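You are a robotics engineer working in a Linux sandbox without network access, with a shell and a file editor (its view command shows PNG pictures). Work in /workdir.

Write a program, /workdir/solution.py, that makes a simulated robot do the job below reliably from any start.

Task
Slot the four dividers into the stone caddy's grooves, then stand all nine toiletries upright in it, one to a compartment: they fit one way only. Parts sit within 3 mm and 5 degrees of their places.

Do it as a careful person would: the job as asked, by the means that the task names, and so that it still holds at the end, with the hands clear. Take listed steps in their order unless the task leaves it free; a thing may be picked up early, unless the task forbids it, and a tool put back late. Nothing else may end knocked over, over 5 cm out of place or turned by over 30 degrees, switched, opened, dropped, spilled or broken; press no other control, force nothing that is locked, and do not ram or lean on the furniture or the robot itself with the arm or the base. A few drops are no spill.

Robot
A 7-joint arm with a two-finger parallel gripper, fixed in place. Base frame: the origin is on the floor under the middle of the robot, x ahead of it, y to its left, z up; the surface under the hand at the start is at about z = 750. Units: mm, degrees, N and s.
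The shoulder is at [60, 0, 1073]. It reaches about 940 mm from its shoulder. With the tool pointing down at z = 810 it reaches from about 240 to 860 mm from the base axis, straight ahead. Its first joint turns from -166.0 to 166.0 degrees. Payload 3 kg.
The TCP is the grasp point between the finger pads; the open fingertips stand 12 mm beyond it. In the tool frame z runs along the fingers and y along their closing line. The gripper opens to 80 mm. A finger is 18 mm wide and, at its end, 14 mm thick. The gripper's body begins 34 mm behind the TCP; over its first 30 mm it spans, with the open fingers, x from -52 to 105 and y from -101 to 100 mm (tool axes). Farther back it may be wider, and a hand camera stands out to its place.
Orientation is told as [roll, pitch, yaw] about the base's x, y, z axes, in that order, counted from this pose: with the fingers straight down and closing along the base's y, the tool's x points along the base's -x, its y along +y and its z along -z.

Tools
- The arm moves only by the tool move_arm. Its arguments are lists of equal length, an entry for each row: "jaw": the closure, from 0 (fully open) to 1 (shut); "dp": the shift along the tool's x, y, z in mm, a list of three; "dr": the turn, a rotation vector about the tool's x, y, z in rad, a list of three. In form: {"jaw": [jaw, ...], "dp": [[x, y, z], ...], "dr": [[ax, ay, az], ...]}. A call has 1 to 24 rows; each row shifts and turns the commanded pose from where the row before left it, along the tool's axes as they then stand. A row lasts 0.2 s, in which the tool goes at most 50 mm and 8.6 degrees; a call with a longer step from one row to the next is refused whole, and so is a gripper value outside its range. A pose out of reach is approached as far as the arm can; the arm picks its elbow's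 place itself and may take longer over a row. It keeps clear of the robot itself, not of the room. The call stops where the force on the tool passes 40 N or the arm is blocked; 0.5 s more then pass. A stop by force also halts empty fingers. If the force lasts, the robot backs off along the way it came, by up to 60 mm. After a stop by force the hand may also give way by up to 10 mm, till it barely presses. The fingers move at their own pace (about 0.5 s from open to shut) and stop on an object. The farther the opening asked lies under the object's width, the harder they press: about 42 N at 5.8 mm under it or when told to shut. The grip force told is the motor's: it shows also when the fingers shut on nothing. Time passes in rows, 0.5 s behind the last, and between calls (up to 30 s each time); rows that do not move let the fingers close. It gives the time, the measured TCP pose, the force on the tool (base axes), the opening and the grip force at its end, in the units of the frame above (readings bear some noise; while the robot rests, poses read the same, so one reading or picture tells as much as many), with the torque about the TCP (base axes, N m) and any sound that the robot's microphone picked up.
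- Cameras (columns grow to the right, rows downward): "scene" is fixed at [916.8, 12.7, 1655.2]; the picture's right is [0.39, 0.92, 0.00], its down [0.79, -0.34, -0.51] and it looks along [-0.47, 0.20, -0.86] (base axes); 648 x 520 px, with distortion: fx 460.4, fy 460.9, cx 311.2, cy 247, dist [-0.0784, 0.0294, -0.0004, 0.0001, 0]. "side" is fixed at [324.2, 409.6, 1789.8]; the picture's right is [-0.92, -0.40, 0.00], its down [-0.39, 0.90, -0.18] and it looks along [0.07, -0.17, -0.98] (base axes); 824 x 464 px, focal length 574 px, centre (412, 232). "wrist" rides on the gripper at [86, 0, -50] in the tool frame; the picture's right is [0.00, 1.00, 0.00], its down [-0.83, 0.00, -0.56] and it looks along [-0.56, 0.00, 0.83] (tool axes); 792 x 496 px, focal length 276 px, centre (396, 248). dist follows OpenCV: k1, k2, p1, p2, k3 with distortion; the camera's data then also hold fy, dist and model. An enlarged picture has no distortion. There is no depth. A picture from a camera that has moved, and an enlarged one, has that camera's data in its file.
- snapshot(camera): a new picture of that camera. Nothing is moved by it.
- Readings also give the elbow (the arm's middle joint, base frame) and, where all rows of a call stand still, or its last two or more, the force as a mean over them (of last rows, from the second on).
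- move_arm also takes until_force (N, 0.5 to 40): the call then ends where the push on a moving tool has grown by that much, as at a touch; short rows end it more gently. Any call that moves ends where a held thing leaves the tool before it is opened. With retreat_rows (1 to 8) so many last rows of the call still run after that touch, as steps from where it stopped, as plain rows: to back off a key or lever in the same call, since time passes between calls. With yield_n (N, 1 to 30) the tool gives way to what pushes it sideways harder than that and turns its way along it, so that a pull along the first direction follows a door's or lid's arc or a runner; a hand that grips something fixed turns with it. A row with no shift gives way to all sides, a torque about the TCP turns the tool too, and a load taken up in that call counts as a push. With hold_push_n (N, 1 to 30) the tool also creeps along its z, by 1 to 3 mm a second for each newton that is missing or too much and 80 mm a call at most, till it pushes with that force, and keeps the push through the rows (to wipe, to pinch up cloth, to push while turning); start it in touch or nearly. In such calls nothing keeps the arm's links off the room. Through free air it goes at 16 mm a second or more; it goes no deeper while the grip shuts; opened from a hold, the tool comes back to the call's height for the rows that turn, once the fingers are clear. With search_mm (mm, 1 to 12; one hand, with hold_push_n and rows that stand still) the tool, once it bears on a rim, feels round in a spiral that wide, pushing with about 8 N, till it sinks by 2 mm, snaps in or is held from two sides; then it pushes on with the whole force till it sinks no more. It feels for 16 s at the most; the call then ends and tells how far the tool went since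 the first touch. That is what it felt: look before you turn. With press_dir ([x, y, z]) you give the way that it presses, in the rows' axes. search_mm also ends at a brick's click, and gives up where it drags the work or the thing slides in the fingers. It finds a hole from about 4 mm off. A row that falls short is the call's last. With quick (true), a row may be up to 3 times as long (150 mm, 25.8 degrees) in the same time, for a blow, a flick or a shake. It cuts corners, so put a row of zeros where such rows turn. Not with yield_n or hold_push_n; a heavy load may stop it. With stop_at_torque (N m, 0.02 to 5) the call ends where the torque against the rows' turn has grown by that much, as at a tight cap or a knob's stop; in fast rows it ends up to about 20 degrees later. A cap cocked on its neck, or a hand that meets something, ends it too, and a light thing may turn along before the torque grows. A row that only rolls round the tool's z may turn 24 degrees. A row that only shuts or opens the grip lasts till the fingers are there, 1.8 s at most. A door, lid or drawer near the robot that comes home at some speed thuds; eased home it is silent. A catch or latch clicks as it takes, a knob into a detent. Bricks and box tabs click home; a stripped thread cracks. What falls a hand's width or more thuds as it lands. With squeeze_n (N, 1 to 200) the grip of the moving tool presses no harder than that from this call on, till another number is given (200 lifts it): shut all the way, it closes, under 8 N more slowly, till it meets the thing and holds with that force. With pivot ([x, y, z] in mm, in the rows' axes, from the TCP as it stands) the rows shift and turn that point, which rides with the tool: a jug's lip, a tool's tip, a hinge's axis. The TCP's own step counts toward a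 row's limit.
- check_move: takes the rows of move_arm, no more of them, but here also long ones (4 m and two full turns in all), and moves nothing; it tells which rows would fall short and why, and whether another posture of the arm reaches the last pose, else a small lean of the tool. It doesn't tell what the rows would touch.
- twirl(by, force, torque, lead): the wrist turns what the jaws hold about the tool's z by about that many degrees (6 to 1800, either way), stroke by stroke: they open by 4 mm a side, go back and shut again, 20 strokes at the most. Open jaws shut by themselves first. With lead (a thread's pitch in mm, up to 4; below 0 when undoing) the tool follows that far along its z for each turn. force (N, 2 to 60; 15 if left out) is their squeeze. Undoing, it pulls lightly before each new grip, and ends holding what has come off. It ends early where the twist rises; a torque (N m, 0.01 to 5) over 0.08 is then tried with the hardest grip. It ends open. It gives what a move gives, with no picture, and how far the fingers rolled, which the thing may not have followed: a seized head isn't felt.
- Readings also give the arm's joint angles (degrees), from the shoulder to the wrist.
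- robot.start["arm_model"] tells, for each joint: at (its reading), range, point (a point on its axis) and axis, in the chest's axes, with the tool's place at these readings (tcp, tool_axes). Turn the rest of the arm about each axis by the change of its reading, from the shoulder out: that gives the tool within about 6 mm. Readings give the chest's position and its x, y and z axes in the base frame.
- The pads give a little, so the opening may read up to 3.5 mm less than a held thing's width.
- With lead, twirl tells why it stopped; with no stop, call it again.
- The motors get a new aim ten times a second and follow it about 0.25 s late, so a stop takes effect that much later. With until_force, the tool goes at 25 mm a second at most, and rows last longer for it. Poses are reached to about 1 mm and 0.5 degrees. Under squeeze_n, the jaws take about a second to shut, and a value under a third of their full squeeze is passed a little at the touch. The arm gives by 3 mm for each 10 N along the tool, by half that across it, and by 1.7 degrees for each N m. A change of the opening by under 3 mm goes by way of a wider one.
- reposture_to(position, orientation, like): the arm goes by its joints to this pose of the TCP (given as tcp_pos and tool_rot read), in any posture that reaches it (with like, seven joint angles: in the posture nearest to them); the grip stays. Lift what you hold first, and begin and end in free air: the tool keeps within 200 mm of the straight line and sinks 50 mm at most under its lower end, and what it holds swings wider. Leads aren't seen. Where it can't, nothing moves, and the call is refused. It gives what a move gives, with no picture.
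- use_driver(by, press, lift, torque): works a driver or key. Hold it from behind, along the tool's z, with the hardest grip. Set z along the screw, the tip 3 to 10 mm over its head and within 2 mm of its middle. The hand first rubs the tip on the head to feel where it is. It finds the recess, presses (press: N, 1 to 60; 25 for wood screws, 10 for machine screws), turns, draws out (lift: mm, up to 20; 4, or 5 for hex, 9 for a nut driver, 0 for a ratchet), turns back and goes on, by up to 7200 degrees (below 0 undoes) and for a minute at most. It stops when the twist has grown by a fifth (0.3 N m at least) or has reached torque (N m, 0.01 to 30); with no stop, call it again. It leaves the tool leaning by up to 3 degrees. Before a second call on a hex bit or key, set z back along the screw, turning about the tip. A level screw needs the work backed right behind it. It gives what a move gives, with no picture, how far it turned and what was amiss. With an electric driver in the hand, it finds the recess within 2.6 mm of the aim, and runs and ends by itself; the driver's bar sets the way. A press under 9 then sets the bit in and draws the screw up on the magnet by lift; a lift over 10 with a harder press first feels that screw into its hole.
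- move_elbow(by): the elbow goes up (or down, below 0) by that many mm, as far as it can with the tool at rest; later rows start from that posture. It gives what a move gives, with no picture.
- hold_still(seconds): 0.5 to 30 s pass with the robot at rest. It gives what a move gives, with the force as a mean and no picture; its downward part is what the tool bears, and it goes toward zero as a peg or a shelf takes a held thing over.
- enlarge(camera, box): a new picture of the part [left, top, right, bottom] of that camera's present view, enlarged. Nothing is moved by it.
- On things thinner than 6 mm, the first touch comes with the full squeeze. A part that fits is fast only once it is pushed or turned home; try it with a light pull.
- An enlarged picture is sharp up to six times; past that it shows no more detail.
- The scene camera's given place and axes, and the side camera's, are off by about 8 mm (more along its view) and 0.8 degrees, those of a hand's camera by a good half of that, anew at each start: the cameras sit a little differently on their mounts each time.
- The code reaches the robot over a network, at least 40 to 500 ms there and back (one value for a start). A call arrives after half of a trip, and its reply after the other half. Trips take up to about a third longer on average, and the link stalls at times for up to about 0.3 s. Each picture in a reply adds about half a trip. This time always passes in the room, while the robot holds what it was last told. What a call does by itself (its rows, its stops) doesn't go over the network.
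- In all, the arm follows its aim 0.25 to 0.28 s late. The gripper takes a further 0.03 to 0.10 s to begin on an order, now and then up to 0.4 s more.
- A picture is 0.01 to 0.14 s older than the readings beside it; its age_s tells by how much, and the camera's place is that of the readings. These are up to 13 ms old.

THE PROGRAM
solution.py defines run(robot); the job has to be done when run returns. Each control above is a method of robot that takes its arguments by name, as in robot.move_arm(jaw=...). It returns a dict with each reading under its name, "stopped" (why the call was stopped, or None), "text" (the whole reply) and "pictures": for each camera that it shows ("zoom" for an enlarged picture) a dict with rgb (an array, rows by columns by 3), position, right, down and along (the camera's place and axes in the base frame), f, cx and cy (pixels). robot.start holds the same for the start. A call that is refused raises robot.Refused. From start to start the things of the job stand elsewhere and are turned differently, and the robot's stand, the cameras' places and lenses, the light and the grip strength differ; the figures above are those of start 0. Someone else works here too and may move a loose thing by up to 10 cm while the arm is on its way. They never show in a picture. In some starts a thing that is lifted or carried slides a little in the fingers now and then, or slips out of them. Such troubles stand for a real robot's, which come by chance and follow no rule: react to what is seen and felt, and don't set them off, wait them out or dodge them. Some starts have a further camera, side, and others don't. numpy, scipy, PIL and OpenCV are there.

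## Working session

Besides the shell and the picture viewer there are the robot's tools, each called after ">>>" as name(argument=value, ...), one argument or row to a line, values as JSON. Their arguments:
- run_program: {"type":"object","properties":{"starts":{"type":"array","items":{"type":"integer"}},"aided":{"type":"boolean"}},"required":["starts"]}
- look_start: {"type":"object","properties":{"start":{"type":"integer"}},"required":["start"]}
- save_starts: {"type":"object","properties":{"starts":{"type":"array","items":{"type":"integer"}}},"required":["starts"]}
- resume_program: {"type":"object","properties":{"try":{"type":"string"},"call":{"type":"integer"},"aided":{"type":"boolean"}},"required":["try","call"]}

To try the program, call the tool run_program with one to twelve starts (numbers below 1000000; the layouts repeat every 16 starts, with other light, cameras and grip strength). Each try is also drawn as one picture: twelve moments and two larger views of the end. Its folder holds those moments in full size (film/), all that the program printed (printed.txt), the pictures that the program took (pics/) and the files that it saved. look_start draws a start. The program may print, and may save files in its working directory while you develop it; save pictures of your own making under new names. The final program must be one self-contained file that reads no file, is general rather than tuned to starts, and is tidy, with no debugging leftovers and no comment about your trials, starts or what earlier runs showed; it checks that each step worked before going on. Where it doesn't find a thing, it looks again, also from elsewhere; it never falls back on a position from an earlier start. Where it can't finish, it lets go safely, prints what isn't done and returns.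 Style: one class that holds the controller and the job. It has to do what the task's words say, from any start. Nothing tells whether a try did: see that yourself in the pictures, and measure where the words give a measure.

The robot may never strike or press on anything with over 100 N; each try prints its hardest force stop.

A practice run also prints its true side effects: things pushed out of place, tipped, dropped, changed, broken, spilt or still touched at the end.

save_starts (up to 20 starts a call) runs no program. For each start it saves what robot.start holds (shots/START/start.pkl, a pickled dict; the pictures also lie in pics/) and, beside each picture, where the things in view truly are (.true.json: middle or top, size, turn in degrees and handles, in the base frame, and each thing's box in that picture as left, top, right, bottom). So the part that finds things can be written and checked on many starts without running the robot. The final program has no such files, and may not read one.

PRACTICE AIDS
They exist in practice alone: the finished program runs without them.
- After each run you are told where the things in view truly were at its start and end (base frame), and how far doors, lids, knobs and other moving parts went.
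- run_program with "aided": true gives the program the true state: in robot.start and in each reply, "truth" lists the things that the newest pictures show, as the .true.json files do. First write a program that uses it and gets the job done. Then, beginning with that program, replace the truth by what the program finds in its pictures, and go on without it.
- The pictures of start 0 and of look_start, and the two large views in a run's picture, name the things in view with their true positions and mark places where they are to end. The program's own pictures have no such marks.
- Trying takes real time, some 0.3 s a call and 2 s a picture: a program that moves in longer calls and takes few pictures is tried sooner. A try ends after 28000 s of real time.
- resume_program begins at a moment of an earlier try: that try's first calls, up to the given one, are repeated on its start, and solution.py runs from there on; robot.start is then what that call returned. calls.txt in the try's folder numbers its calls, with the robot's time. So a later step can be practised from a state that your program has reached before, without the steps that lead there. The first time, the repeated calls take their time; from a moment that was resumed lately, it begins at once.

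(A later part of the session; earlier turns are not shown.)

View /workdir/v/scene0.png

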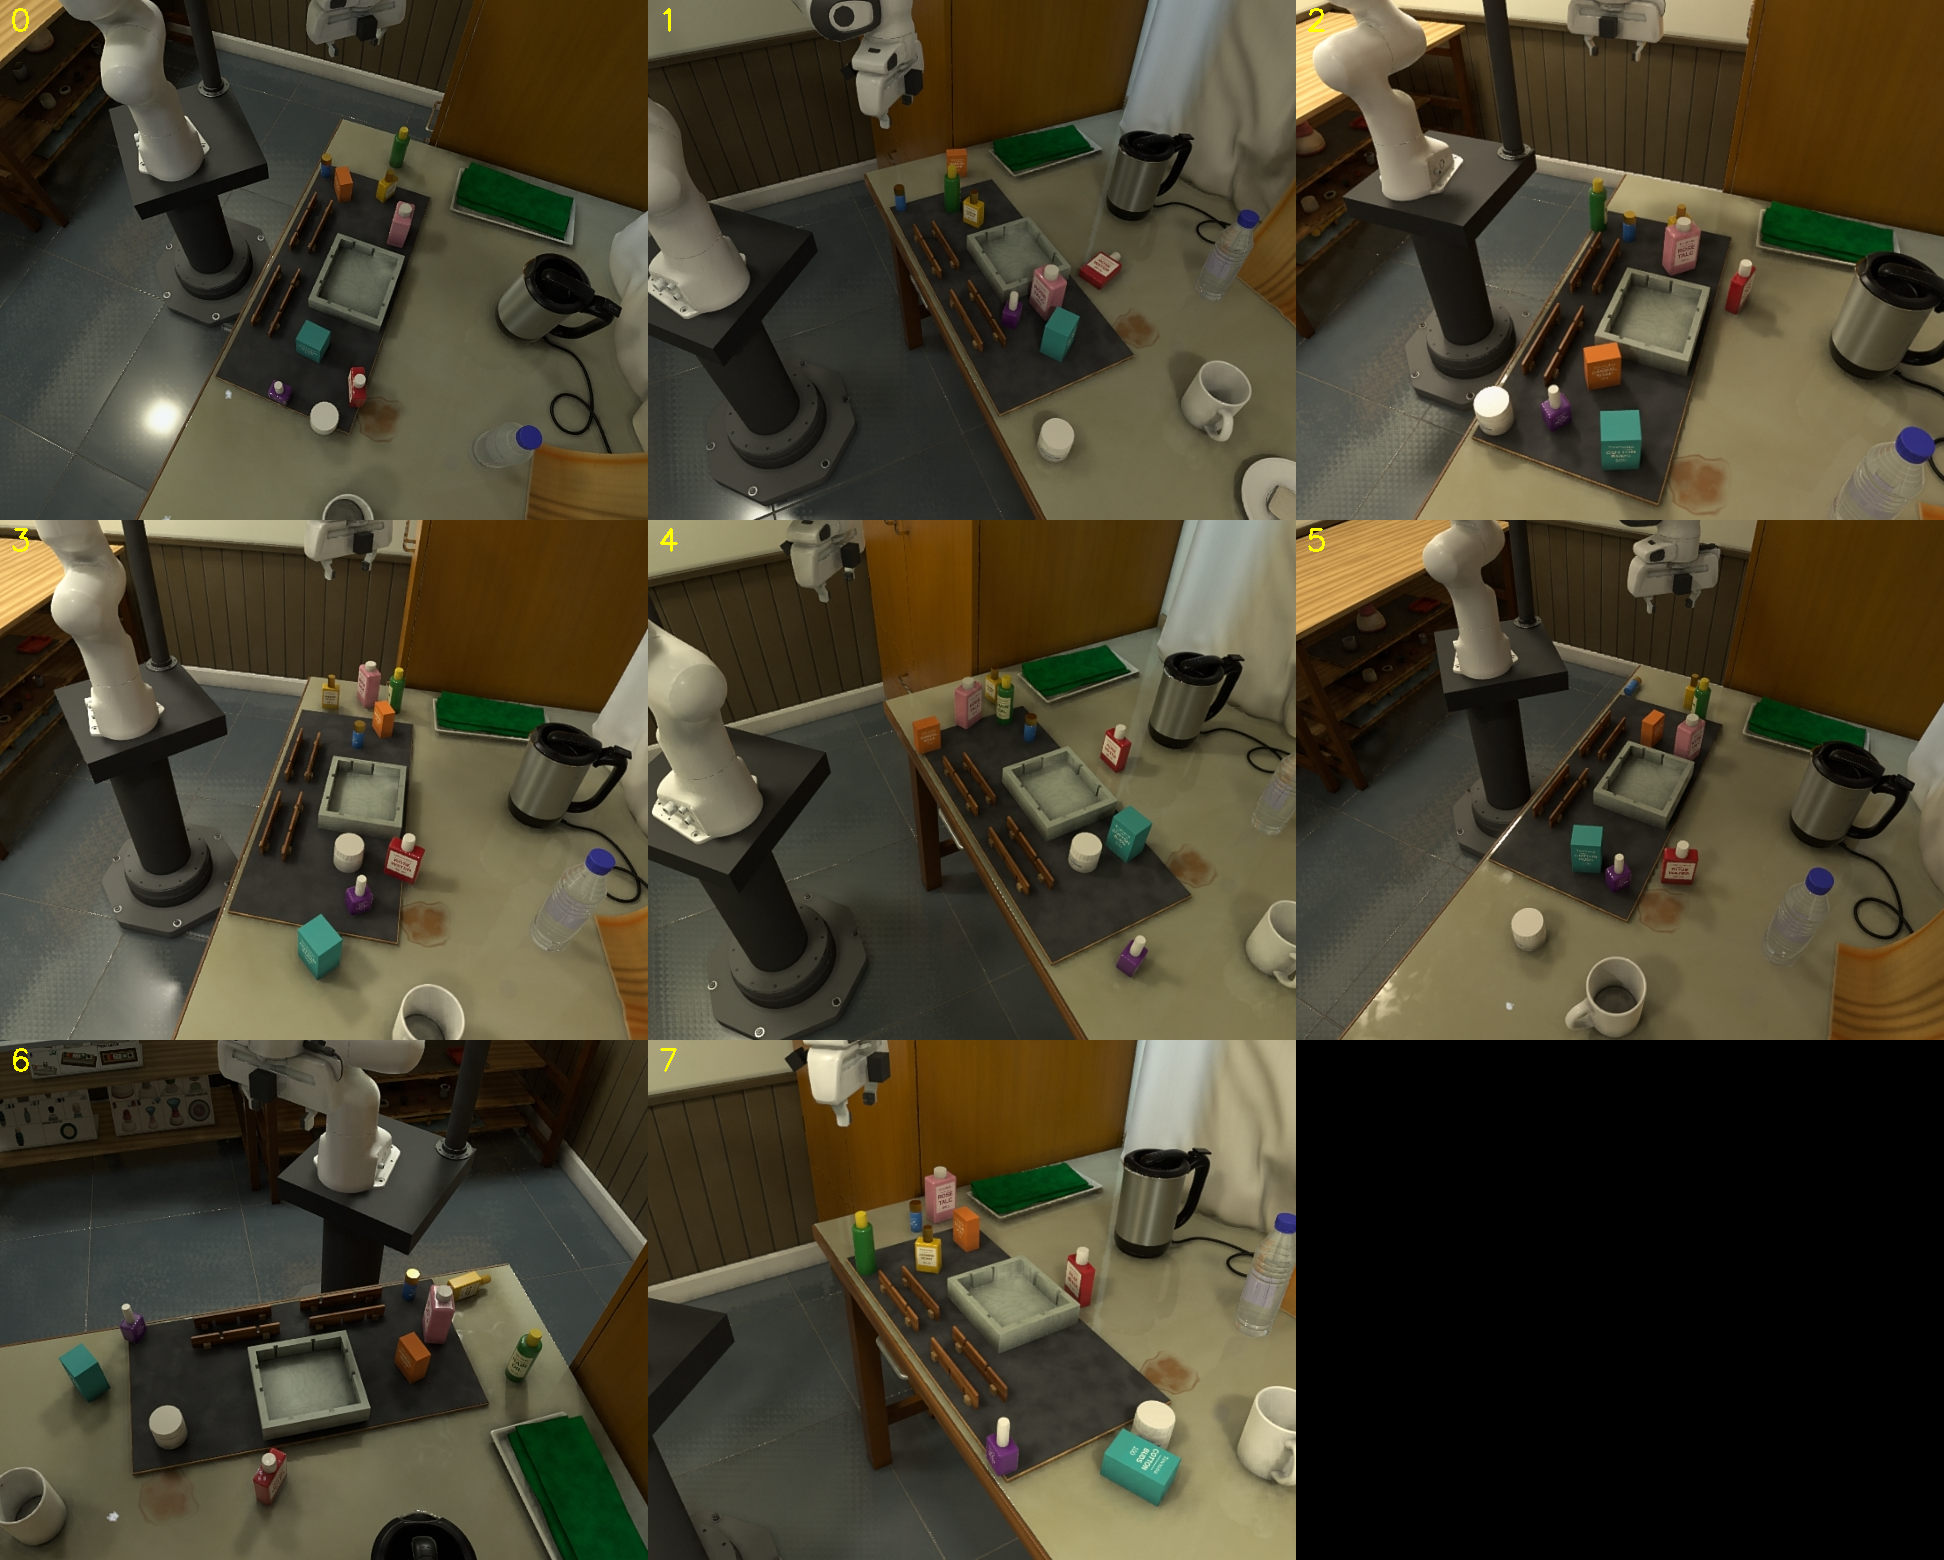

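View /workdir/v/scene1.png

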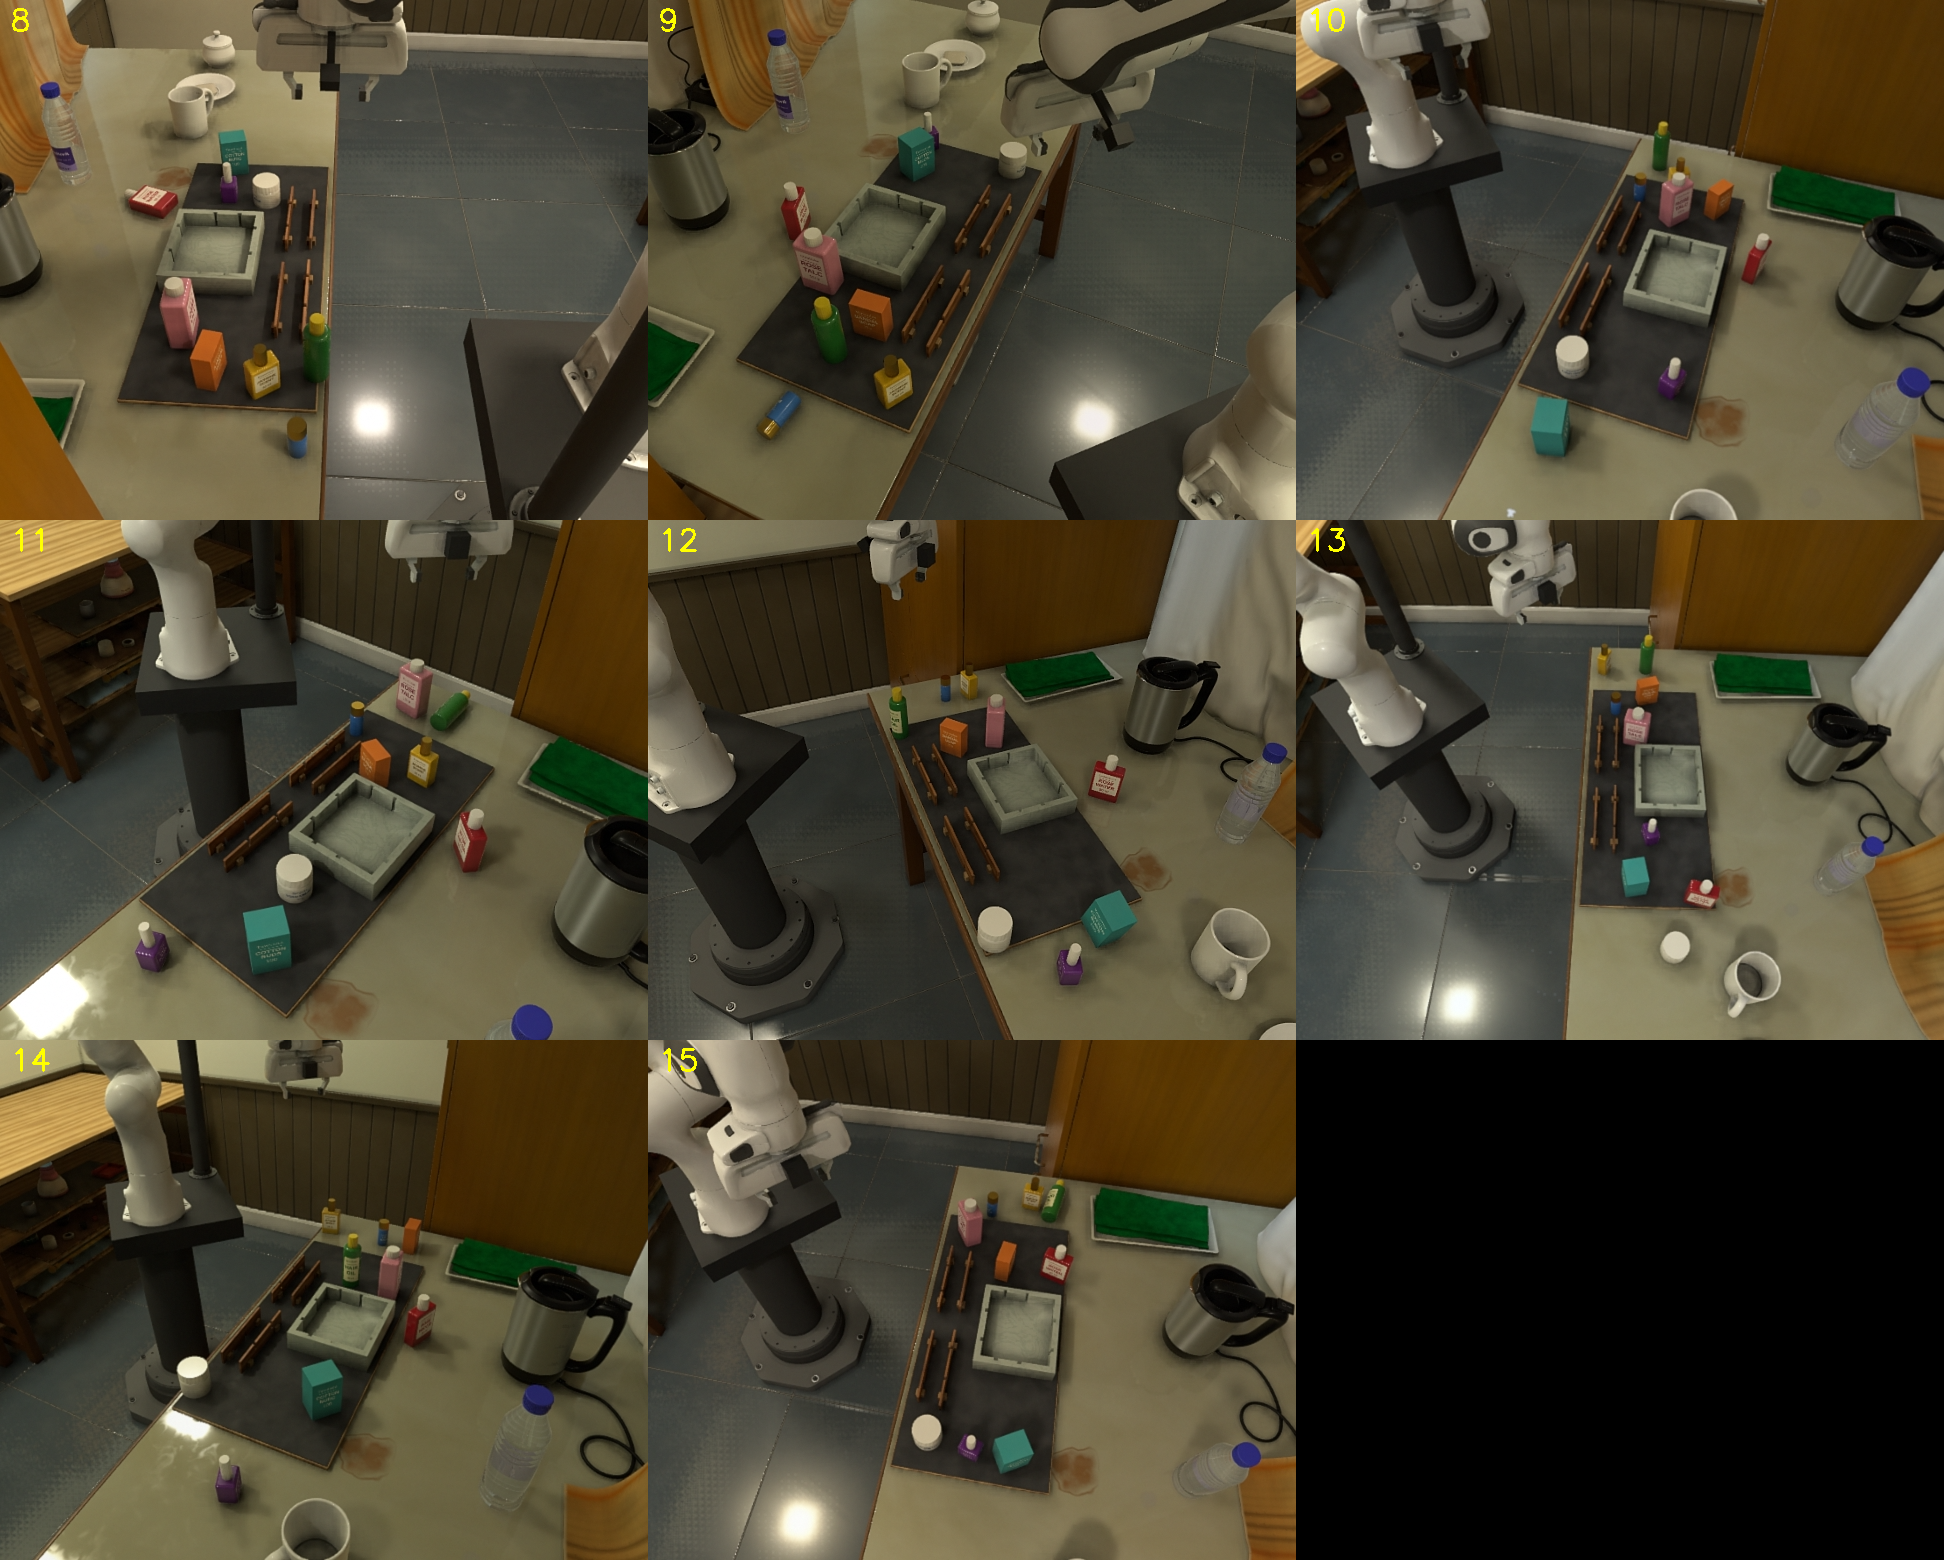

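```bash
cd /workdir; cat > base.py <<'E'
import numpy as np, cv2, pickle, time
from scipy.spatial.transform import Rotation as Rot
R0=np.diag([-1.,1,-1])
def rot_of(rpy): return Rot.from_euler('xyz',rpy,degrees=True).as_matrix()@R0
def rz(a): return Rot.from_euler('z',a,degrees=True).as_matrix()
def ry(a): return Rot.from_euler('y',a,degrees=True).as_matrix()
def rx(a): return Rot.from_euler('x',a,degrees=True).as_matrix()
class B:
    def __init__(s,robot):
        s.r=robot; s.take(robot.start); s.jaw=0.; s.log=[]
    def take(s,o):
        s.o=o; s.p=np.array(o['tcp_pos'],float); s.R=rot_of(o['tool_rot']); return o
    def rows(s,p,R,step=45,ang=8):
        rv=Rot.from_matrix(s.R.T@R).as_rotvec()
        n=max(1,int(np.ceil(max(np.linalg.norm(p-s.p)/step,np.degrees(np.linalg.norm(rv))/ang))))
        dp=[];Rc=s.R
        for i in range(n):
            dp.append((Rc.T@(p-s.p)/n).tolist()); Rc=Rc@Rot.from_rotvec(rv/n).as_matrix()
        return dp,[(rv/n).tolist()]*n
    def go(s,p,R=None,step=45,ang=8,jaw=None,**k):
        p=np.array(p,float); R=s.R if R is None else R
        if jaw is not None: s.jaw=jaw
        dp,dr=s.rows(p,R,step,ang)
        for i in range(0,len(dp),24):
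            o=s.take(s.r.move_arm(jaw=[s.jaw]*len(dp[i:i+24]),dp=dp[i:i+24],dr=dr[i:i+24],**k))
            if o['stopped']: break
        print('go',np.round(p,1),'err',np.round(s.p-p,2),np.round(np.degrees(Rot.from_matrix(s.R@R.T).as_rotvec()),2),'t',o['time'],'F',o['force'],'w',o['width'],o['stopped'],list(o.get('pictures',{})))
        return o
    def snap(s,cam='wrist',tag=''):
        o=s.r.snapshot(camera=cam); s.log.append((tag,s.p.copy(),s.R.copy(),o)); return o
    def zoom(s,box,cam='wrist',tag=''):
        o=s.r.enlarge(camera=cam,box=box); s.log.append((tag,s.p.copy(),s.R.copy(),o)); return o
E
cat base.py > solution.py; cat >> solution.py <<'E'
def run(robot):
    import os; print(os.getcwd(), [m for m in dir(robot) if m[0]!='_'])
    b=B(robot)
    print([t['name'] for t in robot.start['truth']['things']] if isinstance(robot.start['truth'],dict) else [t['name'] for t in robot.start['truth']])
    C=np.array([640,272,759.]); Rb=rz(-45)
    def W(u,v,z): return C+Rb@np.array([u,v,z])
    o=b.go(W(0,0,250),rz(45)@R0); print(o['text']); print(o.keys())
    o=b.snap(); print(o['text']); print(o.keys())
    # camera looking straight down over the caddy
    R=rz(45)@ry(34)@R0
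    o=b.go(W(0,0,240)-R@np.array([86,0,-50.]),R); print(o['text'])
    b.snap()
    o=b.zoom([276,138,516,358]); print(o['text'], {k:(v if k!='rgb' else v.shape) for k,v in o['pictures']['zoom'].items()})
    o=b.zoom([286,148,396,248]); print(o['text'], {k:(v if k!='rgb' else v.shape) for k,v in o['pictures']['zoom'].items()})
    R=rz(45)@R0
    b.go(W(0,0,200),R)
    b.go(W(0,-20,150),R)
    b.snap()
    b.zoom([246,100,546,330])
    b.go(W(0,-130,150),R)
    b.snap()
    b.zoom([100,100,400,330])
    b.zoom([396,100,696,330])
    o=b.go(b.p,R,jaw=1); print(o['text'])
    b.snap()
    b.zoom([296,300,496,450])
    o=robot.check_move(jaw=[1,1],dp=[[-300,0,0],[-300,0,0]],dr=[[0,0,0]]*2); print(o)
    pickle.dump(b.log,open('log.pkl','wb'))
E
```

```text
(no output)
```

>>> run_program(
  starts=[1],
  aided=true,
)

```text
start 1: the program ran to its end; ended at 15 s after 18 calls; force stops 0; side effects: none; picture: runs/003_start1/film.png
truly, at the start (base frame, mm): long divider middle [453.0, 227.0, 774.0], turned -45.0 degrees; short divider middle [595.0, 86.0, 774.0], turned 135.0 degrees; long divider middle [624.0, 115.0, 774.0], turned 135.0 degrees; short divider middle [483.0, 257.0, 774.0], turned -45.0 degrees; cold cream jar middle [807.0, -83.0, 775.0], turned -14.0 degrees; lip balm middle [332.0, 350.0, 791.0], turned 133.0 degrees; soap carton middle [403.0, 535.0, 785.0], turned 116.0 degrees; cotton bud box middle [768.0, 96.0, 799.0], turned 168.0 degrees; nail polish middle [673.0, 124.0, 799.0], turned -3.0 degrees; scent bottle middle [511.0, 363.0, 804.0], turned -14.0 degrees; rose water bottle middle [818.0, 324.0, 762.0], turned -26.0 degrees; talc tin middle [725.0, 175.0, 816.0], turned -39.0 degrees; hair oil bottle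 middle [447.0, 393.0, 819.0], turned 164.0 degrees; black work board middle [605.0, 237.0, 760.0], turned -45.0 degrees; stone caddy middle [640.0, 272.0, 779.0], turned -45.0 degrees
truly, at the end (base frame, mm): long divider middle [453.0, 227.0, 774.0], turned -45.0 degrees; short divider middle [595.0, 86.0, 774.0], turned 135.0 degrees; long divider middle [624.0, 115.0, 774.0], turned 135.0 degrees; short divider middle [483.0, 257.0, 774.0], turned -45.0 degrees; cold cream jar middle [807.0, -83.0, 775.0], turned -14.0 degrees; lip balm middle [332.0, 350.0, 791.0], turned 133.0 degrees; soap carton middle [403.0, 535.0, 785.0], turned 116.0 degrees; cotton bud box middle [768.0, 96.0, 799.0], turned 168.0 degrees; nail polish middle [673.0, 124.0, 799.0], turned -3.0 degrees; scent bottle middle [511.0, 363.0, 804.0], turned -14.0 degrees; rose water bottle middle [818.0, 324.0, 762.0], turned -26.0 degrees; talc tin middle [725.0, 175.0, 816.0], turned -39.0 degrees; hair oil bottle middle [447.0, 393.0, 819.0], turned 164.0 degrees; black work board middle [605.0, 237.0, 760.0], turned -45.0 degrees; stone caddy middle [640.0, 272.0, 779.0], turned -45.0 degrees; cutlery drawer middle [574.0, 341.0, 638.0], slid to 0.0 (shut 0.0, open 310.0)
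truly, parts that move: cutlery drawer slides from 0 (shut) to 310 (open) mm: 0 at the start, 0 to 0 on the way, 0 at the end
would fall short': 'row 2 (row 2: the arm is stretched; short by 299.0 mm and 0.0 degrees; no clear posture reaches the last pose from here)', 'truth': [{'name': 'long divider', 'centre': [453.0, 227.0, 774.0], 'size': [155.0, 4.0, 30.0], 'yaw': -45.0, 'tilt': 0, 'foot_top_z': [759.0, 789.0]}, {'name': 'short divider', 'centre': [595.0, 86.0, 774.0], 'size': [139.0, 4.0, 30.0], 'yaw': 135.0, 'tilt': 180, 'foot_top_z': [759.0, 789.0]}, {'name': 'long divider', 'centre': [624.0, 115.0, 774.0], 'size': [155.0, 4.0, 30.0], 'yaw': 135.0, 'tilt': 0, 'foot_top_z': [759.0, 789.0]}, {'name': 'short divider', 'centre': [483.0, 257.0, 774.0], 'size': [139.0, 4.0, 30.0], 'yaw': -45.0, 'tilt': 180, 'foot_top_z': [759.0, 789.0]}, {'name': 'cold cream jar', 'centre': [807.0, -83.0, 775.0], 'size': [51.0, 51.0, 50.0], 'yaw': -14.0, 'tilt': 0, 'foot_top_z': [750.0, 800.0]}, {'name': 'lip balm', 'centre': [332.0, 350.0, 791.0], 'size': [25.0, 25.0, 64.0], 'yaw': 133.0, 'tilt': 0, 'foot_top_z': [759.0, 823.0]}, {'name': 'soap carton', 'centre': [403.0, 535.0, 785.0], 'size': [29.0, 51.0, 70.0], 'yaw': 116.0, 'tilt': 0, 'foot_top_z': [750.0, 820.0]}, {'name': 'cotton bud box', 'centre': [768.0, 96.0, 799.0], 'size': [43.0, 51.0, 80.0], 'yaw': 168.0, 'tilt': 0, 'foot_top_z': [759.0, 839.0]}, {'name': 'nail polish', 'centre': [673.0, 124.0, 799.0], 'size': [29.0, 37.0, 80.0], 'yaw': -3.0, 'tilt': 0, 'foot_top_z': [759.0, 839.0]}, {'name': 'scent bottle', 'centre': [511.0, 363.0, 804.0], 'size': [43.0, 25.0, 90.0], 'yaw': -14.0, 'tilt': 0, 'foot_top_z': [759.0, 849.0]}, {'name': 'rose water bottle', 'centre': [818.0, 324.0, 762.0], 'size': [57.0, 25.0, 102.0], 'yaw': -26.0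, 'tilt': 90, 'foot_top_z': [750.0, 775.0]}, {'name': 'talc tin', 'centre': [725.0, 175.0, 816.0], 'size': [57.0, 37.0, 114.0], 'yaw': -39.0, 'tilt': 0, 'foot_top_z': [759.0, 873.0]}, {'name': 'hair oil bottle', 'centre': [447.0, 393.0, 819.0], 'size': [37.0, 37.0, 120.0], 'yaw': 164.0, 'tilt': 0, 'foot_top_z': [759.0, 879.0]}, {'name': 'black work board', 'centre': [605.0, 237.0, 760.0], 'size': [580.0, 280.0, 21.0], 'yaw': -45.0, 'tilt': 0, 'foot_top_z': [750.0, 771.0]}, {'name': 'stone caddy', 'centre': [640.0, 272.0, 779.0], 'size': [170.0, 154.0, 40.0], 'yaw': -45.0, 'tilt': 0, 'foot_top_z': [759.0, 799.0]}, {'name': 'cutlery drawer', 'centre': [574.0, 341.0, 638.0], 'handles': [[438.0, 205.0, 657.0]], 'moves': 'slides', 'axis': [-0.71, -0.71, 0.0], 'now': 0.0, 'shut_open': [0.0, 310.0]}], 'pictures': {}}
```

```bash
cd /workdir; ls -R runs/003_start1 | head -60; cut -c1-600 runs/003_start1/printed.txt | grep -v '^truth' | head -120; cut -c1-200 runs/003_start1/calls.txt
```

```text
runs/003_start1:
calls.txt
film
film.png
log.pkl
pics
printed.txt
solution.py

runs/003_start1/film:
00_0s.png
01_0s.png
02_6s.png
03_6s.png
04_6s.png
05_6s.png
06_11s.png
07_11s.png
08_11s.png
09_11s.png
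10_15s.png
11_15s.png

runs/003_start1/pics:
000_scene.json
000_scene.png
000_side.json
000_side.png
000_wrist.json
000_wrist.png
002_wrist.json
002_wrist.png
005_wrist.json
005_wrist.png
006_zoom.json
006_zoom.png
007_zoom.json
007_zoom.png
010_wrist.json
010_wrist.png
011_zoom.json
011_zoom.png
014_wrist.json
014_wrist.png
015_zoom.json
015_zoom.png
016_zoom.json
016_zoom.png
018_wrist.json
018_wrist.png
019_zoom.json
019_zoom.png
/workdir/runs/003_start1 ['Refused', 'start']
['long divider', 'short divider', 'long divider', 'short divider', 'cold cream jar', 'lip balm', 'soap carton', 'cotton bud box', 'nail polish', 'scent bottle', 'rose water bottle', 'talc tin', 'hair oil bottle', 'black work board', 'stone caddy']
go [ 640.  272. 1009.] err [1.  3.2 0.4] [0.14 0.   0.1 ] t 2.8 F [-0.4, -0.5, 0.3] w 79.9 None []
time: 2.8
tcp_pos: [641.0, 275.2, 1009.4]
tool_rot: [0.1, -0.1, 45.1]
force: [-0.4, -0.5, 0.3]
ft_torque: [0.02, -0.01, 0.01]
width: 79.9
grip_force: 0.1
joint angles: [33.1, 19.7, -8.7, 101.5, 3.6, 59.1, -22.0]
elbow: [220.9, 90.6, 1340.4]
joints allow a turn about the tool's z of: [150.0, -190.0]
chest position: [-0.0, 0.1, 1072.9]
chest axes: [[1.0, 0.0, 0.0], [0.0, 1.0, 0.0], [0.0, 0.0, 1.0]]
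dict_keys(['stopped', 'text', 'time', 'tcp_pos', 'tool_rot', 'force', 'ft_torque', 'width', 'grip_force', 'joint angles', 'elbow', "joints allow a turn about the tool's z of", 'chest position', 'chest axes', 'truth', 'pictures'])
taken
dict_keys(['stopped', 'text', 'taken', 'truth', 'pictures'])
go [670.6 302.6 909.5] err [-0.64 -3.64  0.14] [-0.06 -0.06 -0.04] t 5.8 F [-0.1, 0.3, -0.1] w 79.9 None []
time: 5.8
tcp_pos: [670.0, 299.0, 909.6]
tool_rot: [-0.1, 34.0, 44.9]
force: [-0.1, 0.3, -0.1]
ft_torque: [-0.01, 0.01, -0.01]
width: 79.9
grip_force: 0.0
joint angles: [32.4, 66.8, -8.8, 34.7, -2.3, 111.1, -18.7]
elbow: [339.9, 162.3, 1121.2]
joints allow a turn about the tool's z of: [140.0, -190.0]
chest position: [-0.0, 0.1, 1072.9]
chest axes: [[1.0, 0.0, 0.0], [0.0, 1.0, 0.0], [0.0, 0.0, 1.0]]
2.25 times; it has an f, cx and cy of its own {'position': array([639.1, 268.8, 998.3]), 'right': array([-0.7069,  0.7073, -0.0012]), 'down': array([0.7073, 0.7069, 0.0032]), 'along': array([ 0.0031,  0.0014, -1.    ]), 'f': 621.3, 'cx': 396.0, 'cy': 248.0, 'age_s': 0.033, 'rgb': (496, 792, 3)}
4.96 times; it has an f, cx and cy of its own {'position': array([639.1, 268.8, 998.3]), 'right': array([-0.7069,  0.7073, -0.0012]), 'down': array([0.7073, 0.7069, 0.0031]), 'along': array([ 0.003 ,  0.0013, -1.    ]), 'f': 1366.8, 'cx': 668.8, 'cy': 496.0, 'age_s': 0.025, 'rgb': (496, 792, 3)}
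go [640. 272. 959.] err [-0.2 -0.4 -0.3] [-0.21  0.07 -0.2 ] t 8.4 F [0.0, -0.4, -0.2] w 79.9 None []
go [625.9 257.9 909. ] err [-0.56 -0.46  0.4 ] [ 0.35 -0.07  0.4 ] t 9.6 F [-0.4, 0.0, 0.0] w 79.9 None []
go [548.1 180.1 909. ] err [-0.58  2.52  0.6 ] [-0.07 -0.35 -0.2 ] t 11.4 F [0.0, 0.6, 0.2] w 79.9 None []
go [547.5 182.6 909.6] err [ 0.5 -0.5 -0.2] [-0.28  0.14 -0.2 ] t 13.7 F [0.1, 1.3, 0.3] w 0.3 None []
time: 13.7
tcp_pos: [548.0, 182.1, 909.4]
tool_rot: [-0.1, 0.3, 44.8]
force: [0.1, 1.3, 0.3]
ft_torque: [0.02, -0.02, -0.04]
width: 0.3
grip_force: 30.8
joint angles: [31.6, 9.8, -11.0, 132.8, 2.7, 37.8, -26.2]
elbow: [182.3, 56.6, 1370.5]
joints allow a turn about the tool's z of: [150.0, -190.0]
chest position: [-0.0, 0.1, 1072.9]
chest axes: [[1.0, 0.0, 0.0], [0.0, 1.0, 0.0], [0.0, 0.0, 1.0]]
{'stopped': None, 'text': 'would fall short: row 2 (row 2: the arm is stretched; short by 299.0 mm and 0.0 degrees; no clear posture reaches the last pose from here)', 'would fall short': 'row 2 (row 2: the arm is stretched; short by 299.0 mm and 0.0 degrees; no clear posture reaches the last pose from here)', 'truth': [{'name': 'long divider', 'centre': [453.0, 227.0, 774.0], 'size': [155.0, 4.0, 30.0], 'yaw': -45.0, 'tilt': 0, 'foot_top_z': [759.0, 789.0]}, {'name': 'short divider', 'centre': [595.0, 86.0, 774.0], 'size': [139.0, 4.0, 30.0], 'yaw': 135.0, 'tilt': 180, 'foot_top_z': [759.0, 7
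1 2.8 s move_arm
2 3.0 s snapshot
3 5.8 s move_arm
4 6.0 s snapshot
5 6.2 s enlarge
6 6.5 s enlarge
7 8.4 s move_arm
8 9.6 s move_arm
9 9.8 s snapshot
10 10.1 s enlarge
11 11.4 s move_arm
12 11.6 s snapshot
13 11.9 s enlarge
14 12.2 s enlarge
15 13.7 s move_arm
16 13.9 s snapshot
17 14.2 s enlarge
18 14.5 s check_move
```

View /workdir/runs/003_start1/pics/006_zoom.png

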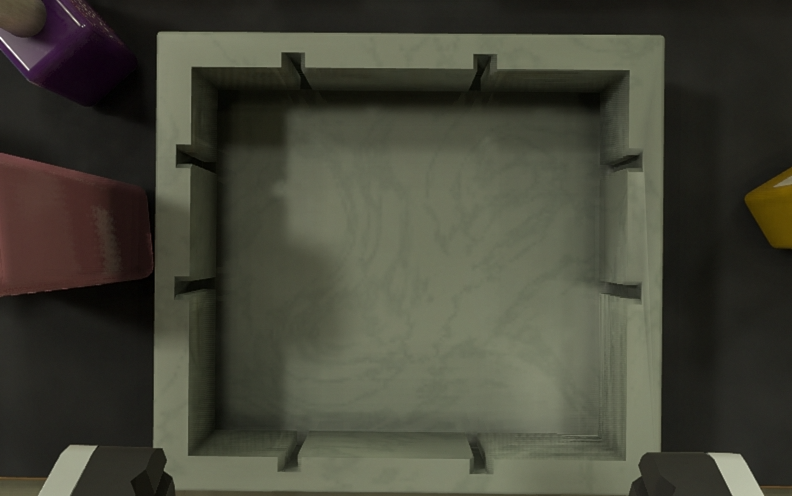

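View /workdir/runs/003_start1/pics/007_zoom.png

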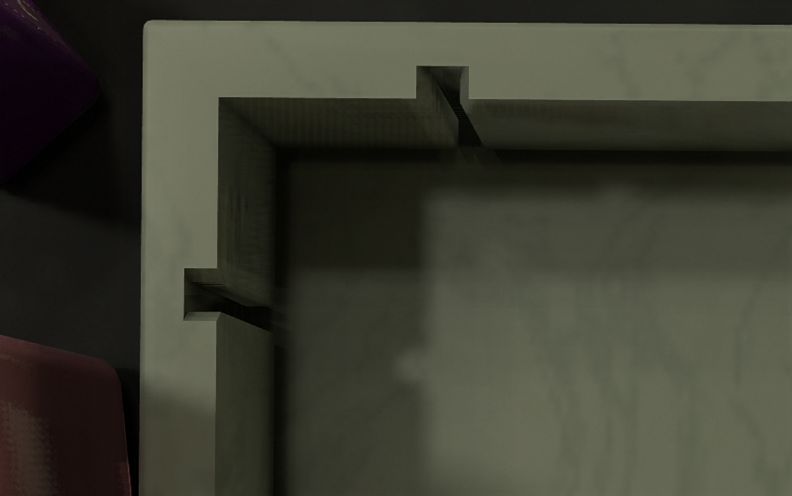

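View /workdir/runs/003_start1/pics/010_wrist.png

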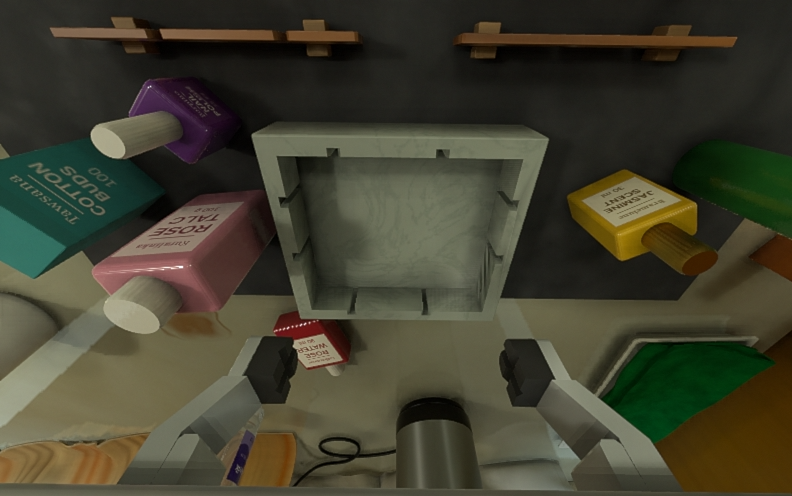

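View /workdir/runs/003_start1/pics/015_zoom.png

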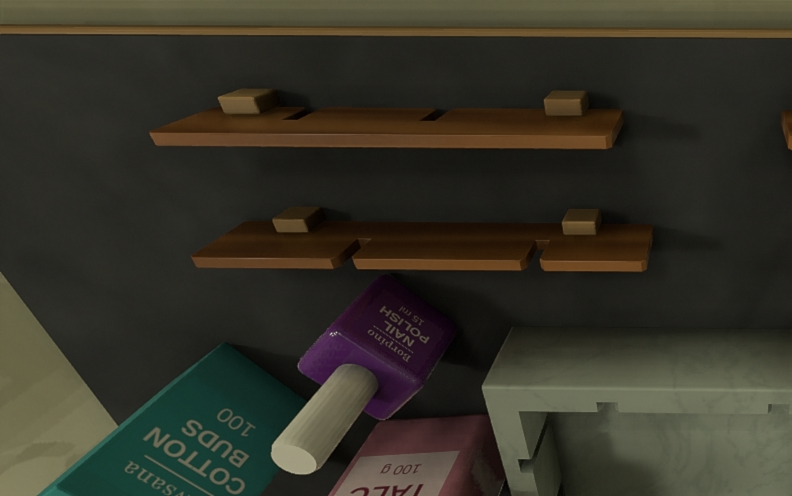

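View /workdir/runs/003_start1/pics/019_zoom.png

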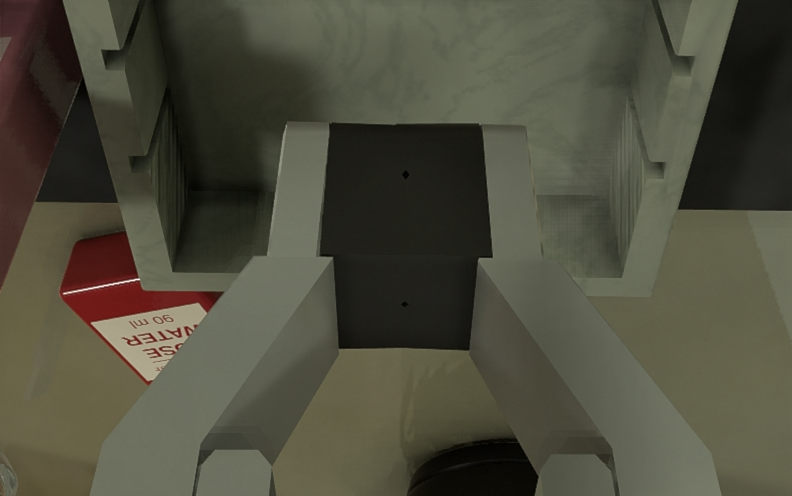

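```bash
cd /workdir; cat base.py > solution.py; cat >> solution.py <<'E'
def run(robot):
    b=B(robot)
    C=np.array([640,272,759.]); Rb=rz(-45)
    def W(u,v,z): return C+Rb@np.array([u,v,z])
    def hold():
        o=b.take(robot.move_arm(jaw=[b.jaw],dp=[[0,0,0]],dr=[[0,0,0]])); print('  hold',o['tcp_pos'],o['tool_rot'],o['joint angles'])
    hold();hold()
    for tgt,R in [(W(0,0,250),rz(45)@R0),(W(100,-120,200),rz(135)@R0),(W(-200,0,200),rz(-45)@R0),(W(0,50,180),rz(45)@ry(-20)@R0)]:
        b.go(tgt,R); hold(); hold()
        for i in range(3): b.go(tgt,R)
        for i in range(4): b.go(b.p+[0,0,-10],b.R,step=10)
    sc=robot.start['pictures']['scene']; c=np.array(sc['position'])
    def proj(p):
        d=p-c; z=d@sc['along']; return sc['cx']+sc['f']*(d@sc['right'])/z, sc['cy']+sc['f']*(d@sc['down'])/z
    P=np.array([560,60,1020.])
    d=P-c; d/=np.linalg.norm(d)
    az=np.degrees(np.arctan2(d[1],d[0]))
    for R in [rz(az)@ry(30)@R0, rz(az-90)@rx(-30)@R0, rz(az-180)@ry(-20)@R0]:
        b.go(P,R); b.go(P,R)
        x,y=proj(P-b.R[:,2]*70)
        b.zoom([int(x-130),max(0,int(y-105)),int(x+130),max(0,int(y-105))+210],cam='scene')
        print(b.o['joint angles'])
    b.go(W(0,0,250),rz(0)@R0)
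    # reach
    S=np.array([60,0,1073.])
    for tilt in [0,20,35,50]:
      for r in np.arange(780,930,10):
        tgt=np.array([60+r,0,830.]); R=ry(-tilt)@R0
        dp,dr=b.rows(tgt,R,45,8)
        o=robot.check_move(jaw=[0]*len(dp),dp=dp,dr=dr)
        if 'short' in o['text']:
            wc=tgt-R[:,2]*207; dd=wc-S; ax=dd@R[:,2]; rad=np.linalg.norm(dd-ax*R[:,2])
            print(tilt,r,np.hypot(ax,rad-88),o['text'][-170:]); break
    print(o['text'])
    pickle.dump(b.log,open('log.pkl','wb'))
E
```

```text
(no output)
```

>>> run_program(
  starts=[1],
)

```text
start 1: the program ran to its end; ended at 74 s after 96 calls; force stops 0; side effects: none; picture: runs/004_start1/film.png
truly, at the start (base frame, mm): long divider middle [453.0, 227.0, 774.0], turned -45.0 degrees; short divider middle [595.0, 86.0, 774.0], turned 135.0 degrees; long divider middle [624.0, 115.0, 774.0], turned 135.0 degrees; short divider middle [483.0, 257.0, 774.0], turned -45.0 degrees; cold cream jar middle [807.0, -83.0, 775.0], turned -14.0 degrees; lip balm middle [332.0, 350.0, 791.0], turned 133.0 degrees; soap carton middle [403.0, 535.0, 785.0], turned 116.0 degrees; cotton bud box middle [768.0, 96.0, 799.0], turned 168.0 degrees; nail polish middle [673.0, 124.0, 799.0], turned -3.0 degrees; scent bottle middle [511.0, 363.0, 804.0], turned -14.0 degrees; rose water bottle middle [818.0, 324.0, 762.0], turned -26.0 degrees; talc tin middle [725.0, 175.0, 816.0], turned -39.0 degrees; hair oil bottle middle [447.0, 393.0, 819.0], turned 164.0 degrees; black work board middle [605.0, 237.0, 760.0], turned -45.0 degrees; stone caddy middle [640.0, 272.0, 779.0], turned -45.0 degrees
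truly, at the end (base frame, mm): long divider middle [453.0, 227.0, 774.0], turned -45.0 degrees; short divider middle [595.0, 86.0, 774.0], turned 135.0 degrees; long divider middle [624.0, 115.0, 774.0], turned 135.0 degrees; short divider middle [483.0, 257.0, 774.0], turned -45.0 degrees; cold cream jar middle [807.0, -83.0, 775.0], turned -14.0 degrees; lip balm middle [332.0, 350.0, 791.0], turned 133.0 degrees; soap carton middle [403.0, 535.0, 785.0], turned 116.0 degrees; cotton bud box middle [768.0, 96.0, 799.0], turned 168.0 degrees; nail polish middle [673.0, 124.0, 799.0], turned -3.0 degrees; scent bottle middle [511.0, 363.0, 804.0], turned -14.0 degrees; rose water bottle middle [818.0, 324.0, 762.0], turned -26.0 degrees; talc tin middle [725.0, 175.0, 816.0], turned -39.0 degrees; hair oil bottle middle [447.0, 393.0, 819.0], turned 164.0 degrees; stone caddy middle [640.0, 272.0, 779.0], turned -45.0 degrees; black work board middle [605.0, 237.0, 760.0], turned -45.0 degrees; kettle lid middle [844.0, 558.0, 925.0], turned 32.0 degrees
truly, parts that move: cutlery drawer slides from 0 (shut) to 310 (open) mm: 0 at the start, 0 to 0 on the way, 0 at the end
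 307.4 939. ] err [-159.06   68.14  -22.  ] [   4.93   23.36 -111.93] t 43.2 F [-0.7, -0.1, 0.5] w 79.9 None []
go [675.4 307.4 939. ] err [-159.06   68.14  -22.  ] [   4.93   23.36 -111.93] t 44.1 F [-0.6, -0.3, 0.1] w 79.9 None []
go [675.4 307.4 939. ] err [-159.06   68.14  -22.  ] [   4.93   23.36 -111.93] t 45.0 F [-0.7, -0.8, -1.0] w 79.9 None []
go [516.3 375.5 907. ] err [-0.3  0.  -0.7] [-0.09 -0.04  0.  ] t 45.9 F [0.5, 0.4, -0.9] w 79.9 None []
go [516.  375.5 896.3] err [ 0.1  0.1 -0.4] [0. 0. 0.] t 46.8 F [0.2, 0.2, 0.4] w 79.9 None []
go [516.1 375.6 885.9] err [0.6 0.9 0.3] [0. 0. 0.] t 47.7 F [-0.2, -0.7, 0.7] w 79.9 None []
go [516.7 376.5 876.2] err [-0.2  0.1  0.8] [ 0.09  0.04 -0.  ] t 48.6 F [0.8, 0.4, 0.3] w 79.9 None []
go [ 560.   60. 1020.] err [-0.6 -1.3 -0.1] [ 0.02  0.2  -0.27] t 54.2 F [0.3, 0.2, -1.6] w 79.9 None []
go [ 560.   60. 1020.] err [0.3 0.3 0.1] [ 0.02  0.2  -0.27] t 55.1 F [-0.8, 0.3, 0.4] w 79.9 None []
[-67.8, 67.3, 105.0, 130.1, -86.4, 105.4, -52.4]
go [ 560.   60. 1020.] err [ 0.   1.2 -0.3] [-0.2  -0.53  0.32] t 58.5 F [-0.3, -1.0, 0.3] w 79.9 None []
go [ 560.   60. 1020.] err [ 0.5  0.2 -0.3] [ 0.1   0.26 -0.08] t 59.4 F [-0.4, -0.2, 0.1] w 79.9 None []
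[-68.5, 65.2, 104.5, 130.1, -85.3, 103.3, 37.2]
go [ 560.   60. 1020.] err [ 0.5 -0.8 -0.5] [-0.27 -0.12  0.03] t 62.8 F [-0.5, -0.9, 0.0] w 79.9 None []
go [ 560.   60. 1020.] err [-0.8  1.  -0.2] [0.36 0.17 0.03] t 63.8 F [-0.1, 0.5, -0.5] w 79.9 None []
[-79.7, 41.3, 101.9, 130.5, -63.1, 75.7, 117.9]
go [ 640.  272. 1009.] err [-1.1  0.3  1.6] [-0.2 -0.1  0.2] t 66.5 F [0.4, 0.1, -0.7] w 79.9 None []
0 810 722.8969497791508 etched; short by 9.0 mm and 0.0 degrees; no clear posture reaches the last pose from here; it does with the tool turned by [21.0, -21.0, 0.0] degrees about the base axes)
20 880 730.7463231037972 would fall short: row 10 (row 10: the arm is stretched; short by 22.0 mm and 1.0 degrees; no clear posture reaches the last pose from here)
35 910 729.7806554205739 would fall short: row 11 (row 11: the arm is stretched; short by 19.0 mm and 1.0 degrees; no clear posture reaches the last pose from here)
50 920 726.8337446610651 would fall short: row 11 (row 11: joint 2 at its end (1 is at the shoulder); short by 13.0 mm and 1.0 degrees; no clear posture reaches the last pose from here)
would fall short: row 11 (row 11: joint 2 at its end (1 is at the shoulder); short by 13.0 mm and 1.0 degrees; no clear posture reaches the last pose from here)
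```

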